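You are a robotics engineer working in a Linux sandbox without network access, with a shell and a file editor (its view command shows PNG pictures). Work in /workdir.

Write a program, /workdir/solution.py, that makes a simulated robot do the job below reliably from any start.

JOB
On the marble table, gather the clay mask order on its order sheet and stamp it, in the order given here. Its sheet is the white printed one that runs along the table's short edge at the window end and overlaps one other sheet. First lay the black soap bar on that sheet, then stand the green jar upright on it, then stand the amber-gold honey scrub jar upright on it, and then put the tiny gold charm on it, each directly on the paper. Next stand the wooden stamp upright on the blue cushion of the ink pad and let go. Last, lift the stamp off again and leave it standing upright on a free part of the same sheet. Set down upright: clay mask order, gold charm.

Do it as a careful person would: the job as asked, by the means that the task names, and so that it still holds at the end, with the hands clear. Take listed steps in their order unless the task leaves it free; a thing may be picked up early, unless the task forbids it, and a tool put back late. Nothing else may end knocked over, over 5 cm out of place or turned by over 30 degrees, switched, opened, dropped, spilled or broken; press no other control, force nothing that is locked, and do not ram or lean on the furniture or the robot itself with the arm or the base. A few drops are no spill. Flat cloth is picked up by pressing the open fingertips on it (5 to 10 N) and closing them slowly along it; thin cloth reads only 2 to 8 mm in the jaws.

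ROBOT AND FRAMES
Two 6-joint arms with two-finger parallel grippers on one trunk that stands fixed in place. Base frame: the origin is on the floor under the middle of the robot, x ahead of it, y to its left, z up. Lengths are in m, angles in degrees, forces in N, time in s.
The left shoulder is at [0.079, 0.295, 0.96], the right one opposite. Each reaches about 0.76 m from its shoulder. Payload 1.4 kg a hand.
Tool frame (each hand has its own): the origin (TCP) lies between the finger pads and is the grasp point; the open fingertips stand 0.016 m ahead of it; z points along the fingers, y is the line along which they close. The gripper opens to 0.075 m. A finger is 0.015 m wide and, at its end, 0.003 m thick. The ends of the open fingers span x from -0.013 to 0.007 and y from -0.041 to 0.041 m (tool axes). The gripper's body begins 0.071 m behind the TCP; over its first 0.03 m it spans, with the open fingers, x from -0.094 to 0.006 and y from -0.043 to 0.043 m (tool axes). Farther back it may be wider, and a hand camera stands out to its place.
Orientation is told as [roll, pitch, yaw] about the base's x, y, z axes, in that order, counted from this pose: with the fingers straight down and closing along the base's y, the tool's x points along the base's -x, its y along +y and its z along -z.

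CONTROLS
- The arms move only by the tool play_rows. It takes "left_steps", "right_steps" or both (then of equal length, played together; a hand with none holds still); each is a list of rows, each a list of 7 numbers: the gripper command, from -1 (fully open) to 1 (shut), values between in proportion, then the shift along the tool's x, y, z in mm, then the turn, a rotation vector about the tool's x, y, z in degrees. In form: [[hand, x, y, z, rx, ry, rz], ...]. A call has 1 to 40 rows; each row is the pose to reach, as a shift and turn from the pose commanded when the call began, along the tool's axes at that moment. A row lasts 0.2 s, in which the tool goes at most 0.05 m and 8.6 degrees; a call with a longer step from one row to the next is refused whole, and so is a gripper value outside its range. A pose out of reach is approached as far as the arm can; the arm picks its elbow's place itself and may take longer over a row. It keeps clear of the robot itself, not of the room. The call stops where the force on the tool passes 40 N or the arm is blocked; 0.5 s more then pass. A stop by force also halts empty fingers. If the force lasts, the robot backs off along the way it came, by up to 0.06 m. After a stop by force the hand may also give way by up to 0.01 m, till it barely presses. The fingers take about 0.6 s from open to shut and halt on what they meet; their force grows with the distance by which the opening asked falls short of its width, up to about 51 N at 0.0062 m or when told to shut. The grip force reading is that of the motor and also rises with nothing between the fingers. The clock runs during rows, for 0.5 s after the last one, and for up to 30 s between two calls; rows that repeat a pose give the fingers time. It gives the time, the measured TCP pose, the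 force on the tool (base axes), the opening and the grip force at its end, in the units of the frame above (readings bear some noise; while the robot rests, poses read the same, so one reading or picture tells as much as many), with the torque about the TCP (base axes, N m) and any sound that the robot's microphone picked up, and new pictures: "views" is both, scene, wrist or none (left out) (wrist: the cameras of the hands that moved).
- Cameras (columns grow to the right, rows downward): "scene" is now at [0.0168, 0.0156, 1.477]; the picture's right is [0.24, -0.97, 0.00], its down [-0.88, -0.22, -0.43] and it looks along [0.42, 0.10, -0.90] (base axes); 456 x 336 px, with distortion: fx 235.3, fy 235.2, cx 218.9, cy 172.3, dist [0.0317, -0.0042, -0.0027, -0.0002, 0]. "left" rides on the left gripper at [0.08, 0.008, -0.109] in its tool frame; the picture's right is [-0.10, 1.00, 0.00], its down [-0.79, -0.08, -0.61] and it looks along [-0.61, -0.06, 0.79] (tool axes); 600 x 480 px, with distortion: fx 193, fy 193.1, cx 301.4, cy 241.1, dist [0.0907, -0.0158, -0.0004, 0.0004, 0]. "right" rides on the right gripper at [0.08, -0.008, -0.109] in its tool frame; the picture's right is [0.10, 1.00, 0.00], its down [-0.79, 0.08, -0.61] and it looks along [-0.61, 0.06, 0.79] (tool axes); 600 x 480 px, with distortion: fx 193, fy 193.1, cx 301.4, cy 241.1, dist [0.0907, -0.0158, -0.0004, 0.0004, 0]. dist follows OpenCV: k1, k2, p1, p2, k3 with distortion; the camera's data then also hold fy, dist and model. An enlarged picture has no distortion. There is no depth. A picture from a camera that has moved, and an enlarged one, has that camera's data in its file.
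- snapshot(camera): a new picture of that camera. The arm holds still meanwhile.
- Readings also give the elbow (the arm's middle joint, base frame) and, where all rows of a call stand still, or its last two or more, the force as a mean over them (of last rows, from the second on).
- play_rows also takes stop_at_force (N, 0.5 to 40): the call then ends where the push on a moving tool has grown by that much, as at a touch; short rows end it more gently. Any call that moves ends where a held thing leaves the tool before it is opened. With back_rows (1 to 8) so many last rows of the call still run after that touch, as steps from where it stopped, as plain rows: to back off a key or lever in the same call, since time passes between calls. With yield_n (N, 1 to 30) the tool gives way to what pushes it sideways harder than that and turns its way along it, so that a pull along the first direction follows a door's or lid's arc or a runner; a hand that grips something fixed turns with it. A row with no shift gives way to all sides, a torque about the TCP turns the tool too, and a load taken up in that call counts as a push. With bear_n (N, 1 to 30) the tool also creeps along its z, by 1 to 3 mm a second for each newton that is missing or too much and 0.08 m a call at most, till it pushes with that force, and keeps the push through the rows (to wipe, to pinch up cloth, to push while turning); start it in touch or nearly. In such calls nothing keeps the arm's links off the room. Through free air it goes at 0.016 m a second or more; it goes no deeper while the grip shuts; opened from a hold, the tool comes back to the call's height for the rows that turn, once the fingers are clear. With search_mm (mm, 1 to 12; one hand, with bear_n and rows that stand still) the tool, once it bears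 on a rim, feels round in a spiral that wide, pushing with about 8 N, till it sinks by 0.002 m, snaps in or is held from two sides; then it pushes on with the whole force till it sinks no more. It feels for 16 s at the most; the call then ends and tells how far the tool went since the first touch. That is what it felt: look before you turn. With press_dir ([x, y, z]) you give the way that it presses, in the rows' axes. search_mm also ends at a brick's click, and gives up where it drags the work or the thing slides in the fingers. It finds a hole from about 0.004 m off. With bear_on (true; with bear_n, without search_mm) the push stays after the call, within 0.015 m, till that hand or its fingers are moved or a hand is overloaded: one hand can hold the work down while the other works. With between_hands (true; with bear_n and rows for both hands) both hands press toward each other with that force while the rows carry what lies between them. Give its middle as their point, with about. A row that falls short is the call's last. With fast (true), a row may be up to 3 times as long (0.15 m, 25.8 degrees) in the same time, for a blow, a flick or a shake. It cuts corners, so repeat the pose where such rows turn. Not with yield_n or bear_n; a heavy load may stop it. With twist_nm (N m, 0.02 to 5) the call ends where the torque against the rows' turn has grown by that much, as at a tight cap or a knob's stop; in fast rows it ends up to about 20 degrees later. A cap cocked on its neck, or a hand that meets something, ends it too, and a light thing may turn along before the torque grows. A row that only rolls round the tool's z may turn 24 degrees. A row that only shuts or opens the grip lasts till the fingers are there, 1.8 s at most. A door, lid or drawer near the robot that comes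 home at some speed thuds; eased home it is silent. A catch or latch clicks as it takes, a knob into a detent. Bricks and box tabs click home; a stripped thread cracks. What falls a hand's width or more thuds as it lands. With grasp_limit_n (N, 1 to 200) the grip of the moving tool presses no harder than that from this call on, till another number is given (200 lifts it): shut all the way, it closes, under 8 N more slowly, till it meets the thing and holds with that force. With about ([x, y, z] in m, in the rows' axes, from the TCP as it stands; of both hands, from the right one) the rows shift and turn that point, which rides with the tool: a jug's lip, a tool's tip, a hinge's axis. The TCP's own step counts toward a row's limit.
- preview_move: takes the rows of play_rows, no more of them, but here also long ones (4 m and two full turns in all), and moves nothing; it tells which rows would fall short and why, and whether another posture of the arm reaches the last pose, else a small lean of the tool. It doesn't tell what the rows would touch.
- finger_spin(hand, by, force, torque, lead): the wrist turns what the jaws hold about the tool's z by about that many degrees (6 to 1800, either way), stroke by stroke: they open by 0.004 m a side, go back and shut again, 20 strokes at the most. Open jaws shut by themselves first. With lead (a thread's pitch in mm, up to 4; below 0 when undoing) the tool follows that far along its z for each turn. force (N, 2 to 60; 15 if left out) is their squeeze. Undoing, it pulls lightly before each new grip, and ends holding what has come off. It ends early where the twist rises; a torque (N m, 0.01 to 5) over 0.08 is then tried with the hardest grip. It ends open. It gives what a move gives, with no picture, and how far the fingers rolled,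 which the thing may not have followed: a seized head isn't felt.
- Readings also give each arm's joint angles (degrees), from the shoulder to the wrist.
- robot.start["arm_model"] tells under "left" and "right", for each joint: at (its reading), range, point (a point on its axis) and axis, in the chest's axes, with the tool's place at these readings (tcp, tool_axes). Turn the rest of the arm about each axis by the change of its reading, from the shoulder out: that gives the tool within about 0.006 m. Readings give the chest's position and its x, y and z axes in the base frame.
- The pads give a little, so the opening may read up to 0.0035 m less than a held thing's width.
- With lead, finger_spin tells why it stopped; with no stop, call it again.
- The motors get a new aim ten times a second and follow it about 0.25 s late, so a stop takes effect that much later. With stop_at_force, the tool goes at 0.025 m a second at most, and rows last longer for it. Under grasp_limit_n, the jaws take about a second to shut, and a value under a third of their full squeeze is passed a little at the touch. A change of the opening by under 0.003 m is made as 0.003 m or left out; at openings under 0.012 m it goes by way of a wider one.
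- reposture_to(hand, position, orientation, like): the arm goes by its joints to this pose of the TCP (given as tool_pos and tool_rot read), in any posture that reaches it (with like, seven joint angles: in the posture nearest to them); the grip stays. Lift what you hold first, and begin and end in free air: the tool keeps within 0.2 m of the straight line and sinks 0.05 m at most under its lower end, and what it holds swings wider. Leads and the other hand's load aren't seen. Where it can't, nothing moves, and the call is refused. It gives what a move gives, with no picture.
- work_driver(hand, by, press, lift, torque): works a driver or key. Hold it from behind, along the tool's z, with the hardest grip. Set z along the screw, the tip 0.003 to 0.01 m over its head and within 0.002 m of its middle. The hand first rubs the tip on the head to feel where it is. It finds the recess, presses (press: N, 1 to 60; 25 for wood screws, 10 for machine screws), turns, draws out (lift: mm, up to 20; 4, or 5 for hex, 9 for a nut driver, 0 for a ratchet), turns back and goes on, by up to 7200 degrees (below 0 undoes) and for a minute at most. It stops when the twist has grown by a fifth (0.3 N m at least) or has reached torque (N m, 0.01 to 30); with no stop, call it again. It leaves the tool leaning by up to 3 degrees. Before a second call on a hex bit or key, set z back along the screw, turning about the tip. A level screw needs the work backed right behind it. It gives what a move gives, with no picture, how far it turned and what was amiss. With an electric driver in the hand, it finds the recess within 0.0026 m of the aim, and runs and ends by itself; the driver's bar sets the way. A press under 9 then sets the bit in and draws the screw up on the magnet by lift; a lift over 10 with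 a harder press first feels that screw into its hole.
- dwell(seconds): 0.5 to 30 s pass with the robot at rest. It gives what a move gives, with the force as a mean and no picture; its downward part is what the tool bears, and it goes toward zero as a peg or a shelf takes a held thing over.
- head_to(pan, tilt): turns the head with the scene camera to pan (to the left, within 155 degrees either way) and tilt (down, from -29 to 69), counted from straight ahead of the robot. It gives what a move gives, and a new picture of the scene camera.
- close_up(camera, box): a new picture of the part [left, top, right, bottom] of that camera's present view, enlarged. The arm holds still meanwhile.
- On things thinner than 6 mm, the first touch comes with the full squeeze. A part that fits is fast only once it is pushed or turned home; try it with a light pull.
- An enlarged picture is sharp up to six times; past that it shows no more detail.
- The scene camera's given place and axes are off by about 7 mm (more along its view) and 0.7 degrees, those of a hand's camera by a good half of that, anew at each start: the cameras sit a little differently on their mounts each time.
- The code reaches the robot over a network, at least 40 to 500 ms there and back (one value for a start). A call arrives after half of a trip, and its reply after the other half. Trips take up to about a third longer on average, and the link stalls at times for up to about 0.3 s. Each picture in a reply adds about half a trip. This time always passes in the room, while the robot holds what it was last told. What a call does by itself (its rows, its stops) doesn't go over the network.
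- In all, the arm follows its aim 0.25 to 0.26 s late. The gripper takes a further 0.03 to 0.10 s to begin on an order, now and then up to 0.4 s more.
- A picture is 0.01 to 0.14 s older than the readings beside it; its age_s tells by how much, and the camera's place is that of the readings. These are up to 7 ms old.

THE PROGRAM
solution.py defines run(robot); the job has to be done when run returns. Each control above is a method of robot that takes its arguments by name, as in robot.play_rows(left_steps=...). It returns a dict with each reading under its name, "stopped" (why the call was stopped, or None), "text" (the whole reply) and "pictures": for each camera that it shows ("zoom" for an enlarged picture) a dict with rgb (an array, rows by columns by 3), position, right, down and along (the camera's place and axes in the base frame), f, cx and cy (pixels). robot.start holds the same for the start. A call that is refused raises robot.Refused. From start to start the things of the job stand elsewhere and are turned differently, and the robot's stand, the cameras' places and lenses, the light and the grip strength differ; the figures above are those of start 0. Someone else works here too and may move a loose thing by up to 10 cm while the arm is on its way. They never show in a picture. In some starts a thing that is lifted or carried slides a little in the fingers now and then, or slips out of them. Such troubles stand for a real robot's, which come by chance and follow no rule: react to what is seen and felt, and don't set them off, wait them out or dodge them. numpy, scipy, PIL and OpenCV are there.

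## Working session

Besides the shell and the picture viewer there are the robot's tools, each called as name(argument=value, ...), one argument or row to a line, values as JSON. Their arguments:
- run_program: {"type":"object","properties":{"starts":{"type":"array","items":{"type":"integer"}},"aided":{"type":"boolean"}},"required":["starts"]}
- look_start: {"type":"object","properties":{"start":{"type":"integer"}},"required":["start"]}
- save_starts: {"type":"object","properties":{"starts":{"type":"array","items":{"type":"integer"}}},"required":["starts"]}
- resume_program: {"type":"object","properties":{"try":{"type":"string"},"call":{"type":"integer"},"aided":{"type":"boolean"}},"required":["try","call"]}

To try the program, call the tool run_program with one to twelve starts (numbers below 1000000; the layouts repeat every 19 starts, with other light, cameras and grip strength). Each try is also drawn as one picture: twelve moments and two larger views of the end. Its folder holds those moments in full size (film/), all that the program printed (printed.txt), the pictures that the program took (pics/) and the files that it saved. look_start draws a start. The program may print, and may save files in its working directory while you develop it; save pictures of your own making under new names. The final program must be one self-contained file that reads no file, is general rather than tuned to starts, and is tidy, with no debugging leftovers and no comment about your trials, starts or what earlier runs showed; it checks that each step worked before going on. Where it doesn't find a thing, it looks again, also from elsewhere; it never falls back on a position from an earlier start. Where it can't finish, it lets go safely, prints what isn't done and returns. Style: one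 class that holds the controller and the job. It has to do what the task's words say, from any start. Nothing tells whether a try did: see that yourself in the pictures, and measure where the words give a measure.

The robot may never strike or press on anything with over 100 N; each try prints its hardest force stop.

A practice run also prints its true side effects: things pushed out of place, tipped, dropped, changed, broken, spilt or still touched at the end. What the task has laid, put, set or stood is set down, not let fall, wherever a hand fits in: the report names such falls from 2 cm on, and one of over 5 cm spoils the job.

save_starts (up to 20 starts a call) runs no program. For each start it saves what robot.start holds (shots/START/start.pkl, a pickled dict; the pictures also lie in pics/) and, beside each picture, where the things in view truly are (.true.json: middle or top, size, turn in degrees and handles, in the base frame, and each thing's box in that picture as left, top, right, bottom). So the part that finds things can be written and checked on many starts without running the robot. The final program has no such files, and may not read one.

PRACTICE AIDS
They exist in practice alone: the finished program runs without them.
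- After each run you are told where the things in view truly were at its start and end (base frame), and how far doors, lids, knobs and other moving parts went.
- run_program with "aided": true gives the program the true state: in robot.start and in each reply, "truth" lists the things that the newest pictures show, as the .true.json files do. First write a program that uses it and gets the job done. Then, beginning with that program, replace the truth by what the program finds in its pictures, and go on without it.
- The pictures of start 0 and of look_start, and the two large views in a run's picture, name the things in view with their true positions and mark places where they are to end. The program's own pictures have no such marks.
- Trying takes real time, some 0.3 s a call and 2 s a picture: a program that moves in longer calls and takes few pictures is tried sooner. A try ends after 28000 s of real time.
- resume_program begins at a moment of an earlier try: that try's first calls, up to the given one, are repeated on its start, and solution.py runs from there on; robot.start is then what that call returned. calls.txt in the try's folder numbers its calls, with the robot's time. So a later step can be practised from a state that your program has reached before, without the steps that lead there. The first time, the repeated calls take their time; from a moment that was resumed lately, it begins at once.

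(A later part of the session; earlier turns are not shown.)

```bash
cd /workdir && ls -la . src dev && cat src/10_head.py src/20_shapes.py
```

```text
.:
total 44
drwxr-xr-x  9 agent agent 4096 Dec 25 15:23 .
drwxr-xr-x 22 root  root  4096 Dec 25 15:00 ..
drwxr-xr-x  2 agent agent 4096 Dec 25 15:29 dev
drwxr-xr-x  2 agent agent 4096 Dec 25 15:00 pics
drwxr-xr-x 10 agent agent 4096 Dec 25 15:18 runs
drwxr-xr-x 22 agent agent 4096 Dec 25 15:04 shots
-rw-r--r--  1 agent agent 4574 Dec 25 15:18 solution.py
drwxr-xr-x  2 agent agent 4096 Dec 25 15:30 src
drwxr-xr-x  3 agent agent 4096 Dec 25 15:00 start0
drwxr-xr-x  2 agent agent 4096 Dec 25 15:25 v

dev:
total 257892
drwxr-xr-x 2 agent agent     4096 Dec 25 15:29 .
drwxr-xr-x 9 agent agent     4096 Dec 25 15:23 ..
-rw-r--r-- 1 agent agent     3945 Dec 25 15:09 base.py
-rw-r--r-- 1 agent agent      790 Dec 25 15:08 camerr.py
-rw-r--r-- 1 agent agent      935 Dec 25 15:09 e1.py
-rw-r--r-- 1 agent agent      676 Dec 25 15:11 e2.py
-rw-r--r-- 1 agent agent     1415 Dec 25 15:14 e3.py
-rw-r--r-- 1 agent agent      629 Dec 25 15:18 e4.py
-rw-r--r-- 1 agent agent    31941 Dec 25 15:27 err19.pkl
-rw-r--r-- 1 agent agent    31941 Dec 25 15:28 err4.pkl
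-rw-r--r-- 1 agent agent    31941 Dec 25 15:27 err7.pkl
-rw-r--r-- 1 agent agent      826 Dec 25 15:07 kin0.py
-rw-r--r-- 1 agent agent     1304 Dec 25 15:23 lib.py
-rw-r--r-- 1 agent agent      737 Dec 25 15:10 mont.py
-rw-r--r-- 1 agent agent     1046 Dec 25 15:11 ov.py
-rw-r--r-- 1 agent agent      278 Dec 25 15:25 sub.py
-rw-r--r-- 1 agent agent     1561 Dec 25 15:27 t1.py
-rw-r--r-- 1 agent agent     1311 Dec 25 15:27 t2.py
-rw-r--r-- 1 agent agent     1591 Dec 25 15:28 t3.py
-rw-r--r-- 1 agent agent      934 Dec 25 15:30 t4.py
-rw-r--r-- 1 agent agent 87969997 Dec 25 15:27 world19.pkl
-rw-r--r-- 1 agent agent 87969517 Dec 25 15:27 world4.pkl
-rw-r--r-- 1 agent agent 87966205 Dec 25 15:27 world7.pkl

src:
total 52
drwxr-xr-x 2 agent agent  4096 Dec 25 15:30 .
drwxr-xr-x 9 agent agent  4096 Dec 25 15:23 ..
-rw-r--r-- 1 agent agent  1796 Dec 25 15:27 10_head.py
-rw-r--r-- 1 agent agent  4999 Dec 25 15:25 20_shapes.py
-rw-r--r-- 1 agent agent 13067 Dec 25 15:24 30_vision.py
-rw-r--r-- 1 agent agent  8380 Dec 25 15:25 40_find.py
-rw-r--r-- 1 agent agent  1719 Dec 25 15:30 45_hand.py
"""Gather the clay mask order on its order sheet, ink the stamp and stand it on the sheet.

The head camera maps the table. Each hand camera is matched against that map to learn where
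its hand truly is, because the joint readings are off by degrees. Grips and set-down places
are chosen together, so that the hand and its low-hanging camera stay clear of everything.
"""
import itertools
from types import SimpleNamespace as Record

import cv2
import numpy as np
from scipy.spatial import ConvexHull
from scipy.spatial.transform import Rotation

TABLE_Z = 0.76
TABLE_SIZE = (2.2, 1.156, 0.025)
UP = np.array([0.0, 0.0, 1.0])
FINGERS_DOWN = np.diag([-1.0, 1.0, -1.0])


# ---------------------------------------------------------------- geometry

def unit(v):
    return v / np.maximum(np.linalg.norm(v, axis=-1, keepdims=True), 1e-12)


def turn(rotvec):
    return Rotation.from_rotvec(rotvec).as_matrix()


def turn_about(axis, angle):
    """Rotation matrices about the x (0), y (1) or z (2) axis."""
    return turn(np.multiply.outer(angle, np.eye(3)[axis]))


def turn_between(start, end):
    """Rotation vector, in the base frame, that takes one orientation to another."""
    return Rotation.from_matrix(end @ start.T).as_rotvec()


def yaw_of(rot):
    return np.arctan2(rot[1, 0], rot[0, 0])


def wrap(angle, period=2 * np.pi):
    return (angle + period / 2) % period - period / 2


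def grid(*axes):
    return np.stack(np.meshgrid(*axes, indexing="ij"), -1).reshape(-1, len(axes))


def on_table(xy, height=0.0):
    xy = np.asarray(xy, float)[..., :2]
    return np.concatenate([xy, np.full(xy.shape[:-1] + (1,), TABLE_Z + height)], -1)


def to_world(body, points):
    return points @ body.rot.T + body.pos


def to_local(body, points):
    return (points - body.pos) @ body.rot


# ---------------------------------------------------------------- shapes of the things

# Colours as logs of ratios to the marble: (brightness, blue over red, green over red), and their spread.
PAINTS = {
    "marble": ((-0.05, 0.0, 0.0), (0.25, 0.09, 0.06)),
    "paper": ((0.12, 0.24, 0.07), (0.25, 0.09, 0.06)),
    "plain": ((0.0, 0.1, 0.03), (0.3, 0.22, 0.1)),
    "mat": ((-0.5, 0.0, -0.03), (0.2, 0.12, 0.06)),
    "black": ((-1.25, 0.08, 0.0), (0.4, 0.2, 0.1)),
    "band": ((0.05, 0.09, 0.05), (0.3, 0.15, 0.1)),
    "lid": ((-0.7, -0.5, -0.11), (0.4, 0.17, 0.08)),
    "green": ((-0.3, 0.16, 0.22), (0.35, 0.2, 0.1)),
    "amber": ((-0.6, -0.95, -0.2), (0.35, 0.27, 0.12)),
    "label": ((-0.1, 0.22, 0.07), (0.35, 0.18, 0.08)),
    "gold": ((-0.4, -0.62, -0.14), (0.35, 0.27, 0.1)),
    "wood": ((-0.4, -0.48, -0.19), (0.3, 0.17, 0.08)),
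    "blue": ((-0.6, 1.14, 0.49), (0.4, 0.35, 0.2)),
}
# Which way brightness, redness and blueness change on entering a paint from its surroundings.
CONTRASTS = {
    "paper": (0.25, 0.0, 0.97), "mat": (-1.0, 0.0, 0.0), "black": (-1.0, 0.0, 0.0),
    "gold": (-0.4, 0.2, -0.9), "wood": (-0.4, 0.3, -0.85), "blue": (0.0, -0.3, 0.95),
}


def solid(points, paint=None, step=0.002):
    """A convex solid, with points along its edges and the two face normals at each."""
    hull = ConvexHull(points)
    normals = hull.equations[:, :3]
    edges = []
    for face, (corners, neighbours) in enumerate(zip(hull.simplices, hull.neighbors)):
        for k, other in enumerate(neighbours):
            if other > face and normals[face] @ normals[other] < 0.99999:
                a, b = hull.points[np.delete(corners, k)]
                count = int(np.linalg.norm(b - a) / step) + 1
                edges += [(a + (b - a) * (i + 0.5) / count, unit(b - a), normals[face], normals[other])
                          for i in range(count)]
    at, along, one, two = np.array(edges).transpose(1, 0, 2)
    corners = hull.points[hull.vertices]
    centre = corners.mean(0)
    return Record(corners=corners, planes=np.unique(hull.equations.round(6), axis=0), centre=centre,
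                  radius=np.linalg.norm(corners - centre, axis=1).max(), paint=paint,
                  at=at, along=along, faces=(one, two))


def block(length, width, bottom, top, paint=None, x=0.0, y=0.0, bevel=0.0, step=0.002):
    half = np.array([length, width, top - bottom]) / 2
    signs = grid(*[(-1, 1)] * 3)
    corners = np.vstack([signs * (half - bevel * (1 - axis)) for axis in np.eye(3)])
    return solid(corners + [x, y, (top + bottom) / 2], paint, step)


def lathed(profile, paint=None, sides=28, step=0.002):
    """A solid of revolution from (radius, height) pairs."""
    angles = np.arange(sides) * 2 * np.pi / sides
    return solid(np.array([(r * np.cos(a), r * np.sin(a), z) for r, z in profile for a in angles]), paint, step)


def jar_shape(height, paint):
    return Record(period=0.0, key=paint, key_height=0.02, solids=[
        lathed([(0.023, 0.0), (0.0243, 0.002), (0.0243, height - 0.013)], paint),
        lathed([(0.0265, height - 0.014), (0.0265, height - 0.0008)]),
        lathed([(0.026, height - 0.0007), (0.026, height - 0.0003)], "lid")])


def sheet_shape(level):
    return Record(solids=[block(0.21, 0.297, level, level + 0.0002, "paper")])


# period: the turn after which a thing looks the same (0 if round); key: the paint that gives it away.
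SHAPES = {
    "table": Record(solids=[block(*TABLE_SIZE[:2], -TABLE_SIZE[2], 0.0, x=TABLE_SIZE[0] / 2, step=0.004)]),
    "order sheet": sheet_shape(0.0001),
    "other sheet": sheet_shape(0.0007),
    "soap": Record(period=np.pi, key="black", key_height=0.02, solids=[
        block(0.08, 0.055, 0.0, 0.024, "black", bevel=0.002),
        block(0.034, 0.0556, 0.0003, 0.0243, "band", bevel=0.002)]),
    "green jar": jar_shape(0.052, "green"),
    "amber jar": jar_shape(0.056, "amber"),
    "cream jar": jar_shape(0.054, "label"),
    "charm": Record(period=0.0, key="gold", key_height=0.005, solids=[
        lathed([(0.0055, 0.0), (0.0053, 0.0015), (0.0037, 0.005)], "gold", 16, 0.001),
        lathed([(0.0038, 0.004), (0.0032, 0.0102), (0.0018, 0.012)], "gold", 16, 0.001)]),
    "stamp": Record(period=np.pi, key="wood", key_height=0.03, solids=[
        block(0.062, 0.029, 0.003, 0.021, "wood", bevel=0.0015),
        lathed([(0.0075, 0.019), (0.0066, 0.042)], "wood", 16),
        lathed([(0.0066, 0.039), (0.0115, 0.053), (0.0142, 0.063), (0.012, 0.074), (0.004, 0.077)], "wood", 20)]),
    "ink pad": Record(period=2 * np.pi, key="blue", key_height=0.014, solids=[
        block(0.1, 0.062, 0.01, 0.014, "blue"),
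        block(0.11, 0.072, 0.0, 0.007, "black", y=0.072),
        *[block(0.11, 0.003, 0.0, 0.016, "black", y=y) for y in (-0.0345, 0.0345)],
        *[block(0.003, 0.072, 0.0, 0.016, "black", x=x) for x in (-0.0535, 0.0535)]]),
}


def thing_at(name, xy, yaw=0.0):
    return Record(name=name, solids=SHAPES[name].solids, pos=on_table(xy), rot=turn_about(2, yaw))
```

```bash
cd /workdir && cat src/30_vision.py
```

```text
# ---------------------------------------------------------------- pictures

def view_of(picture):
    """A picture with its camera as a body whose x, y, z are right, down and along."""
    rgb = np.asarray(picture["rgb"], np.float32)
    axes = np.array([picture["right"], picture["down"], picture["along"]], float).T
    return Record(rgb=rgb, pos=np.array(picture["position"], float), rot=Rotation.from_matrix(axes).as_matrix(),
                  focal=np.array([picture["f"], picture.get("fy", picture["f"])]),
                  centre=np.array([picture["cx"], picture["cy"]]), dist=picture.get("dist", np.zeros(5)),
                  blind=np.zeros(rgb.shape[:2], np.uint8))


def project(view, points):
    """Pixels of points; those behind or far beside the camera land outside the picture."""
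    local = to_local(view, points)
    xy = local[..., :2] / np.maximum(local[..., 2:], 1e-6)
    r2 = (xy ** 2).sum(-1, keepdims=True)
    k1, k2, p1, p2 = view.dist[:4]
    near = np.minimum(r2, 4.0)
    skew = np.array([p2, p1]) * near + 2 * xy * np.clip(xy @ [p2, p1], -0.1, 0.1)[..., None]
    return np.clip((xy * (1 + k1 * near + k2 * near ** 2) + skew) * view.focal + view.centre, -1e4, 1e4)


def pixel_on_table(view, pixels, height=0.0):
    """Where pixels of an undistorted view meet a level above the table."""
    xy = (np.asarray(pixels, float) - view.centre) / view.focal
    rays = np.concatenate([xy, np.ones(xy.shape[:-1] + (1,))], -1) @ view.rot.T
    return view.pos + rays * (TABLE_Z + height - view.pos[2]) / rays[..., 2:]


def sample(image, pixels, mode=cv2.INTER_LINEAR, outside=0.0):
    """Image values at a two-dimensional array of pixels."""
    return cv2.remap(image, pixels.astype(np.float32), None, mode,
                     borderMode=cv2.BORDER_CONSTANT, borderValue=(outside,) * 3)


def is_blind(view, pixels):
    return sample(view.blind, pixels[None], cv2.INTER_NEAREST, 1)[0] > 0


def paint_hull(image, pixels, value):
    cv2.fillConvexPoly(image, cv2.convexHull(np.round(pixels * 8).astype(np.int32)), value, shift=3)


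def matched_exposure(colours, reference, usable):
    """Colours regraded so that their levels are those of the same pixels in a reference."""
    lightness = reference.mean(1)
    light = usable & (lightness >= 0.8 * np.percentile(lightness[usable], 90))
    ours, theirs = (np.median(pixels[light][::7], axis=0) for pixels in (colours, reference))
    return colours * theirs / np.maximum(ours, 1.0)


def top_view(views, cell, x_range=(0.16, 1.2), y_range=(-0.7, 0.76)):
    """Pictures taken from one place, stitched as a camera there would see them looking straight down."""
    eye = views[0].pos
    shape = (int(np.ptp(x_range) / cell), int(np.ptp(y_range) / cell))
    top = Record(pos=eye.copy(), rot=np.array([[0.0, -1, 0], [-1, 0, 0], [0, 0, -1]]), dist=np.zeros(5),
                 focal=np.full(2, (eye[2] - TABLE_Z) / cell), cell=cell,
                 centre=np.array([y_range[1] - eye[1], x_range[1] - eye[0]]) / cell,
                 rgb=np.zeros(shape + (3,), np.float32), blind=np.ones(shape, np.uint8))
    points = pixel_on_table(top, np.dstack(np.meshgrid(np.arange(shape[1]), np.arange(shape[0]))))
    for view in sorted(views, key=lambda v: v.focal[0]):
        pixels = project(view, points)
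        inside = ((pixels > 2) & (pixels < np.array(view.blind.shape[::-1]) - 3)).all(-1)
        colours = np.clip(sample(view.rgb, pixels, cv2.INTER_CUBIC)[inside], 0, 255)
        if not top.blind[inside].all():
            colours = matched_exposure(colours, top.rgb[inside], top.blind[inside] == 0)
        top.rgb[inside] = colours
        top.blind[inside] = sample(view.blind, pixels, cv2.INTER_NEAREST)[inside]
    return top


def read_colours(view):
    """Express a top view's colours relative to the marble, which is most of its light area."""
    lightness = view.rgb.mean(-1)
    light = (view.blind == 0) & (lightness > 0.75 * np.percentile(lightness[view.blind == 0], 90))
    logs = np.log((view.rgb + 8) / (np.median(view.rgb[light], axis=0) + 8))
    view.colours = np.dstack([logs.mean(-1), logs[..., 2] - logs[..., 0], logs[..., 1] - logs[..., 0]])
    view.likeness = {}


def likeness(view, paint):
    """How much each pixel looks like a paint, from 0 to 1."""
    if paint not in view.likeness:
        mean, spread = np.array(PAINTS[paint], np.float32)
        misfit = (((view.colours - mean) / spread) ** 2).sum(-1)
        view.likeness[paint] = (view.blind == 0) / (1 + (misfit / 3) ** 3)
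    return view.likeness[paint]


# ---------------------------------------------------------------- matching outlines to pictures

def hidden_by(part, eye, points):
    """Whether a solid lies between the eye and each point, all in the solid's frame."""
    hidden = np.zeros(len(points), bool)
    rays = points - eye
    length = np.linalg.norm(rays, axis=1)
    close = np.linalg.norm(np.cross(rays, part.centre - eye), axis=1) < part.radius * length
    slope = rays[close] @ part.planes[:, :3].T
    crossing = -(part.planes[:, :3] @ eye + part.planes[:, 3]) / np.where(np.abs(slope) < 1e-12, 1e-12, slope)
    enter = np.where(slope < 0, crossing, 0.0).max(1, initial=0.0)
    leave = np.where(slope >= 0, crossing, 1.0).min(1, initial=1.0)
    hidden[close] = (leave - enter) * length[close] > 0.0002
    return hidden


def outline(view, things, spacing=4.0):
    """The things' visible silhouettes: points, pixels, outward directions and expected contrasts."""
    found, parts = [], [(k, part) for k, thing in enumerate(things) for part in thing.solids]
    for number, (k, part) in enumerate(parts):
        rays = to_local(things[k], view.pos) - part.at
        rim = np.flatnonzero(np.prod([(rays * face).sum(1) for face in part.faces], axis=0) < 0)
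        points = to_world(things[k], part.at[rim])
        pixels = project(view, points)
        if len(rim) == 0:
            continue
        keep = np.flatnonzero(~is_blind(view, pixels))
        keep = keep[np.unique((pixels[keep] // spacing) @ [1, 1e4], return_index=True)[1]]
        rim = rim[keep]
        across = np.cross(part.along[rim], rays[rim])
        across *= np.sign((across * (part.faces[0][rim] + part.faces[1][rim])).sum(1))[:, None]
        found.append(np.column_stack([points[keep], part.along[rim] @ things[k].rot.T, unit(across) @ things[k].rot.T,
                                      np.tile([*CONTRASTS.get(part.paint, (0, 0, 0)), k, number], (len(rim), 1))]))
    rows = np.vstack(found + [np.zeros((0, 14))])
    for number, (k, part) in enumerate(parts):
        covered = hidden_by(part, to_local(things[k], view.pos), to_local(things[k], rows[:, :3]))
        rows = rows[~covered | (rows[:, 13] == number)]
    points = rows[:, :3]
    pixels = project(view, points)
    slopes = np.stack([(project(view, points + 1e-5 * axis) - pixels) / 1e-5 for axis in np.eye(3)], -1)
    along = unit(np.einsum("nij,nj->ni", slopes, rows[:, 3:6]))
    normals = along[:, ::-1] * [1, -1]
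    normals *= np.sign(np.einsum("ni,nij,nj->n", normals, slopes, rows[:, 6:9]))[:, None]
    return Record(points=points, pixels=pixels, normals=normals, slopes=slopes, contrasts=rows[:, 9:12],
                  owners=rows[:, 12].astype(int), parts=rows[:, 13])


def tones(view):
    """Brightness, redness and blueness, in which edges are sought."""
    if not hasattr(view, "tones"):
        mix = np.array([[0.33, 0.34, 0.33], [1.0, -1.0, 0.0], [-0.7, -0.7, 1.4]], np.float32)
        view.tones = cv2.GaussianBlur(view.rgb @ mix.T, (0, 0), 0.7)
    return view.tones


def edge_strength(inward_change, contrasts):
    """Strength of colour changes (..., point, tone); signed where the contrast is known."""
    return np.where(contrasts.any(1), np.maximum((inward_change * contrasts).sum(-1), 0),
                    np.linalg.norm(inward_change, axis=-1))


def edge_offsets(view, line, reach):
    """For each outline point, the offset of the nearest clear edge and whether there is one."""
    steps = np.arange(-reach - 2, reach + 2.1, 0.5)
    pixels = line.pixels + steps[:, None, None] * line.normals
    profile = sum(sample(tones(view), pixels + side * line.normals[:, ::-1] * [1, -1]) for side in (-1.5, 0, 1.5)) / 3
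    strength = edge_strength(profile[:-4] - profile[4:], line.contrasts)
    before, here, after = strength[:-2], strength[1:-1], strength[2:]
    steps = steps[3:-3]
    merit = ((here >= before) & (here > after) & (here > 5)) * here / (here + 25)
    merit = merit * np.exp(-(steps[:, None] / reach) ** 2)
    best = merit.argmax(0), np.arange(len(line.pixels))
    bend = np.minimum(before[best] - 2 * here[best] + after[best], -1e-6)
    seen = (merit[best] > 0) & ~sample(view.blind, pixels, cv2.INTER_NEAREST, 1).any(0)
    return steps[best[0]] + np.clip(0.25 * (before[best] - after[best]) / bend, -0.5, 0.5), seen


def freedom(body, spread, pivot=None):
    """Leave for a body to move. spread: deviations of its turn and shift, or a root of their covariance."""
    root = np.diag(spread)[:, np.flatnonzero(spread)] if np.ndim(spread) == 1 else spread
    return Record(body=body, root=root, pivot=(body.pos if pivot is None else pivot).copy(),
                  pos=body.pos.copy(), rot=body.rot.copy(), amount=np.zeros(root.shape[1]))


def move_bodies(freedoms, amounts):
    for free in freedoms:
        free.amount, amounts = amounts[:len(free.amount)], amounts[len(free.amount):]
        twist = free.root @ free.amount
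        spin = turn(twist[:3])
        free.body.pos, free.body.rot = free.pivot + twist[3:] + spin @ (free.pos - free.pivot), spin @ free.rot


def pixel_rates(view, things, line, freedoms):
    """How the outline's pixels move with each of the freedoms: (point, 2, freedom)."""
    columns = []
    for free in freedoms:
        lever = line.points - free.pivot - (free.root @ free.amount)[3:]
        rates = np.concatenate([np.cross(lever[:, None], line.slopes), line.slopes], -1) @ free.root
        moved = -1.0 if free.body is view else np.array([t is free.body for t in things])[line.owners, None, None]
        columns.append(rates * moved)
    return np.concatenate(columns, -1)


def search_edges(view, things, freedoms, blurs):
    """Coarse match: draw many poses, keep those whose outlines fall on blurred edges, and narrow down."""
    random = np.random.default_rng(0)
    mean = np.concatenate([free.amount for free in freedoms])
    root = 1.2 * np.eye(len(mean))
    for blur in blurs:
        line = outline(view, things, max(5.0, 1.2 * blur))
        if len(line.points) < 10:
            return
        smooth = cv2.GaussianBlur(tones(view), (0, 0), blur)
        slopes = [cv2.Sobel(smooth, -1, *order, scale=blur * 2.5 / 8) * (view.blind == 0)[..., None].astype(np.float32)
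                  for order in ((1, 0), (0, 1))]
        steps = random.standard_normal((1200, len(mean))) @ root.T
        pixels = line.pixels + np.einsum("nik,mk->mni", pixel_rates(view, things, line, freedoms), steps)
        inward = -sum(sample(slope, pixels) * line.normals[:, k, None].astype(np.float32) for k, slope in enumerate(slopes))
        strength = edge_strength(inward, line.contrasts.astype(np.float32))
        merit = 300 * (strength / (strength + 30)).mean(1) - ((mean + steps) ** 2).sum(1) / 2
        best = steps[np.argsort(-merit)[:60]]
        mean = mean + best.mean(0)
        root = np.linalg.cholesky(1.3 * np.atleast_2d(np.cov(best.T)) + 0.05 * root @ root.T)
        move_bodies(freedoms, mean)


def fit_edges(view, things, freedoms, reaches=(6, 4, 3, 3)):
    """Fine match by least squares. Gives the share of each outline that lies on an edge, and the covariance."""
    amounts = np.concatenate([free.amount for free in freedoms])
    fit = Record(support={thing.name: 0.0 for thing in things}, points={thing.name: 0 for thing in things},
                 share=0.0, covariance=np.eye(len(amounts)))
    for reach in reaches:
        line = outline(view, things)
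        if len(line.points) < 4:
            return fit
        offsets, seen = edge_offsets(view, line, reach)
        rates = np.einsum("ni,nik->nk", line.normals, pixel_rates(view, things, line, freedoms))
        scale = np.linalg.norm(np.einsum("ni,nij->nj", line.normals, line.slopes), axis=1)
        noise = np.hypot(0.4, 0.0004 * scale)
        step = np.zeros(len(amounts))
        for slack in (reach / 2, reach / 4, reach / 6):
            weights = seen / (1 + ((offsets - rates @ step) / np.hypot(noise, slack)) ** 2) ** 2 / (3 * noise) ** 2
            fit.covariance = np.linalg.inv(rates.T * weights @ rates + np.eye(len(amounts)))
            step = fit.covariance @ (rates.T * weights @ offsets - amounts)
        amounts = amounts + step
        move_bodies(freedoms, amounts)
    close = seen & (np.abs(offsets - rates @ step) < 0.5 + 2 * noise)
    fit.share = close.mean()
    for k, thing in enumerate(things):
        fit.points[thing.name] = int((line.owners == k).sum())
        fit.support[thing.name] = close[line.owners == k].sum() / max(fit.points[thing.name], 1)
    return fit
```

```bash
cd /workdir && cat src/40_find.py src/45_hand.py
```

```text
# ---------------------------------------------------------------- finding things in a top view

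SLIDING = np.array([0, 0, 0.1, 0.01, 0.01, 0])


def find_table(top):
    """The table, with its origin in the middle of the near short edge."""
    surface = cv2.GaussianBlur((top.colours[..., 0] > -0.45).astype(np.float32), (0, 0), 0.006 / top.cell)
    usable = cv2.erode(1 - top.blind, np.ones((3, 3)), iterations=int(0.02 / top.cell), borderValue=0) > 0
    rise = -np.dstack(np.gradient(surface))
    rows, columns = np.nonzero(usable & (np.linalg.norm(rise, axis=-1) > 30 * top.cell))
    points, inward = pixel_on_table(top, np.column_stack([columns, rows]))[:, :2], unit(rise[rows, columns])
    bins, width = np.arange(-1.5, 1.5, 0.005), TABLE_SIZE[1]
    options = []
    for yaw in np.radians(np.arange(-80, 80, 0.5)):
        ahead, left = turn_about(2, yaw)[:2, :2].T

        def votes(facing, places):
            return np.convolve(np.histogram(places[inward @ facing > 0.97], bins)[0], [1, 2, 3, 2, 1], "same")

        near = votes(ahead, points @ ahead)
        sides = votes(left, points @ left + width / 2) + votes(-left, points @ left - width / 2)
        origin = ahead * (bins[near.argmax()] + 0.015) + left * (bins[sides.argmax()] + 0.0025)
        options.append((near.max() + 0.5 * sides.max(), yaw, origin))
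    _, yaw, origin = max(options, key=lambda option: option[0])
    return thing_at("table", origin, yaw)


def table_margin(table, points):
    """How far points lie inside the table's edges."""
    local = to_local(table, points)
    return np.minimum(local[..., 0], TABLE_SIZE[1] / 2 - np.abs(local[..., 1]))


def find_sheet(name, top, table, paper, marble, yaws, depths):
    """The sheet that best covers paper and is fringed by marble, some way in from the table's near edge."""
    cell, options = 0.003, []
    xs, ys = np.arange(depths[0] - 0.2, depths[1] + 0.2, cell), np.arange(-0.7, 0.7, cell)
    places = to_world(table, grid(xs, ys, [0.0])).reshape(len(xs), len(ys), 3)
    paper, marble = (sample(mask.astype(np.float32), project(top, places)) for mask in (paper, marble))
    allowed = ((xs > depths[0]) & (xs < depths[1]))[:, None]
    for yaw in np.radians(yaws):
        inside = np.zeros((135, 135), np.float32)
        paint_hull(inside, (SHAPES[name].solids[0].corners @ turn_about(2, yaw).T)[:, 1::-1] / cell + 67, 1.0)
        fringe = cv2.dilate(inside, np.ones((5, 5))) - inside
        scores = allowed * (cv2.filter2D(paper - 4 * marble, -1, inside / inside.sum())
                            + cv2.filter2D(marble, -1, fringe / fringe.sum()))
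        best = np.unravel_index(scores.argmax(), scores.shape)
        options.append((scores[best], places[best], yaw))
    score, place, yaw = max(options, key=lambda option: option[0])
    return thing_at(name, place, yaw_of(table.rot) + yaw) if score > 0.5 else None


def silhouette(view, things, grow=0):
    mask = np.zeros(view.blind.shape, np.uint8)
    for thing in things:
        for part in thing.solids:
            paint_hull(mask, project(view, to_world(thing, part.corners)), 1)
    return cv2.dilate(mask, np.ones((2 * grow + 1,) * 2, np.uint8))


def find_sheets(top, table):
    """The order sheet, which runs along the near edge, and the sheet that overlaps it."""
    paper, marble = likeness(top, "paper"), likeness(top, "marble")
    paper, marble = paper > np.maximum(marble, 0.5), marble > np.maximum(paper, 0.5)
    order = find_sheet("order sheet", top, table, paper, marble, np.arange(-24, 25, 1.0), (0.1, 0.3))
    if order is None:
        return None
    rest = paper & (silhouette(top, [order]) == 0)
    other = find_sheet("other sheet", top, table, rest, marble, np.arange(60, 121, 1.0), (0.2, 0.5))
    return None if other is None else [order, other]


def find_mat(top, table):
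    """The placemat, a landmark for the hand cameras: the largest patch of its colour on the table."""
    size = int(0.012 / top.cell)
    mask = cv2.morphologyEx((likeness(top, "mat") > 0.4).astype(np.uint8), cv2.MORPH_OPEN, np.ones((size, size)))
    contours = cv2.findContours(mask, cv2.RETR_EXTERNAL, cv2.CHAIN_APPROX_NONE)[0]
    for contour in sorted(contours, key=cv2.contourArea, reverse=True):
        rim = pixel_on_table(top, cv2.approxPolyDP(cv2.convexHull(contour), 1.0, True)[:, 0], 0.002)
        if cv2.contourArea(contour) * top.cell ** 2 > 0.03 and table_margin(table, rim).min() > 0.03:
            middle = on_table(rim.mean(0))
            part = solid(np.vstack([rim - 0.0005 * UP, rim + 0.0005 * UP]) - middle, "mat")
            mat = Record(name="placemat", solids=[part], pos=middle, rot=np.eye(3))
            line = outline(top, [mat], 2.0)
            offsets, seen = edge_offsets(top, line, 4)
            pixels, normals = (line.pixels + offsets[:, None] * line.normals)[seen], line.normals[seen]
            part.at = to_local(mat, pixel_on_table(top, pixels, 0.002))
            outward = unit(pixel_on_table(top, pixels + normals) - pixel_on_table(top, pixels))
            part.along, part.faces = np.cross(outward, UP), (UP + 0.001 * outward, 0.001 * outward - UP)
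            return mat
    return None


def match_paints(top, thing, shift):
    """Slide a thing by up to some pixels to where the picture best shows its paints; gives the score."""
    parts = sorted(thing.solids, key=lambda part: -np.linalg.norm(to_world(thing, part.centre) - top.pos))
    hulls = [project(top, to_world(thing, part.corners)) for part in parts]
    low = np.floor(np.vstack(hulls).min(0)).astype(int) - 6
    size = np.ceil(np.vstack(hulls).max(0)).astype(int) + 7 - low
    paints = ["plain"] + sorted({part.paint for part in parts if part.paint})
    labels = np.full(size[::-1], 255, np.uint8)
    for part, hull in zip(parts, hulls):
        paint_hull(labels, hull - low, paints.index(part.paint) if part.paint else 254)
    near, far = (cv2.dilate((labels != 255).astype(np.uint8), np.ones((n, n))) for n in (5, 11))
    labels[far > near] = 0
    window = np.dstack(np.meshgrid(*[np.arange(a - shift, a + n + shift) for a, n in zip(low, size)]))
    scores, count = 1.0, 0
    for k, paint in enumerate(paints):
        stencil = (labels == k).astype(np.float32)
        if stencil.sum() > 8:
            seen = sample(likeness(top, paint).astype(np.float32), window, cv2.INTER_NEAREST)
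            scores = scores * np.maximum(cv2.matchTemplate(seen, stencil, cv2.TM_CCORR) / stencil.sum(), 0)
            count += 1
    row, column = np.unravel_index(scores.argmax(), scores.shape)
    pixel = project(top, thing.pos)
    thing.pos = thing.pos + pixel_on_table(top, pixel + [column - shift, row - shift]) - pixel_on_table(top, pixel)
    return scores[row, column] ** (1 / count)


def find_thing(name, top, table, others):
    """The best match for a thing standing on the table, away from the other things, or None."""
    shape = SHAPES[name]
    small = name == "charm"
    taken = silhouette(top, others, 1)
    hints = cv2.GaussianBlur((likeness(top, shape.key) * (1 - taken)).astype(np.float32), (0, 0),
                             (0.002 if small else 0.005) / top.cell)
    if small:
        hints *= cv2.blur(likeness(top, "plain").astype(np.float32), (int(0.035 / top.cell),) * 2) > 0.5
    if name == "cream jar":
        hints = cv2.GaussianBlur((likeness(top, "lid") * (1 - taken)).astype(np.float32), (0, 0), 0.012 / top.cell)
    rows, columns = np.nonzero((hints > 0.25) & (hints == cv2.dilate(hints, np.ones((int(0.04 / top.cell),) * 2))))
    seeds = pixel_on_table(top, np.column_stack([columns, rows]), shape.key_height)
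    usable = (table_margin(table, seeds) > 0.003) & (np.linalg.norm(seeds[:, :2], axis=1) < 1.0)
    seeds = seeds[usable][np.argsort(-hints[rows, columns][usable])[:12]]
    options = []
    for seed in seeds:
        for yaw in np.arange(0, max(shape.period, 0.1), np.radians(10)):
            thing = thing_at(name, seed, yaw)
            thing.score = match_paints(top, thing, int((0.006 if small else 0.04) / top.cell))
            free = not sample(taken, project(top, thing.pos + shape.key_height * UP)[None, None], cv2.INTER_NEAREST)
            if free and table_margin(table, thing.pos) > 0:
                options.append(thing)
    best = max(options, key=lambda thing: thing.score, default=None)
    return best if best is not None and best.score > 0.45 else None


# ---------------------------------------------------------------- the hand

FULL_OPENING = 0.075
FINGERTIP = np.array([0.0065, 0.0012, 0.016])  # in the tool frame, with y counted from the pad


def fingertip_shift(lightness, camera):
    """Where the TCP is seen in the tool frame, from the open fingertips against a light ground, or None."""
    zoom, seen = 4, []
    tips = np.array([FINGERTIP * [1, side, 1] + [0, side * FULL_OPENING / 2, 0] for side in (-1, 1)])
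    for expected in project(camera, tips):
        window = np.dstack(np.meshgrid(*[np.arange(-24, 24, 1 / zoom)] * 2)) + expected
        patch = sample(lightness, window, cv2.INTER_CUBIC)
        dark, light = np.percentile(patch, [4, 60])
        _, labels, stats, _ = cv2.connectedComponentsWithStats((patch < (dark + light) / 2).astype(np.uint8))
        finger = np.bincount(labels[-1], minlength=2)[1:].argmax() + 1
        if light < 1.6 * dark or finger >= len(stats) or stats[finger, cv2.CC_STAT_TOP] == 0:
            return None
        row = stats[finger, cv2.CC_STAT_TOP]
        columns = np.flatnonzero(labels[min(row + zoom, len(labels) - 1)] == finger)
        if not 0 < len(columns) < 7 * zoom:
            return None
        seen.append([window[row, columns, 0].mean(), window[row, 0, 1] - 0.3])
    shift = np.zeros(3)
    for _ in range(4):
        misfit = (seen - project(camera, tips + shift)).ravel()
        rates = [(project(camera, tips + shift + 1e-5 * axis) - project(camera, tips + shift)).ravel() / 1e-5
                 for axis in np.eye(3)]
        shift += np.linalg.lstsq(np.transpose(rates), misfit, rcond=None)[0]
    return shift if np.abs(misfit).max() < 1.5 and np.linalg.norm(shift) < 0.016 else None
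```

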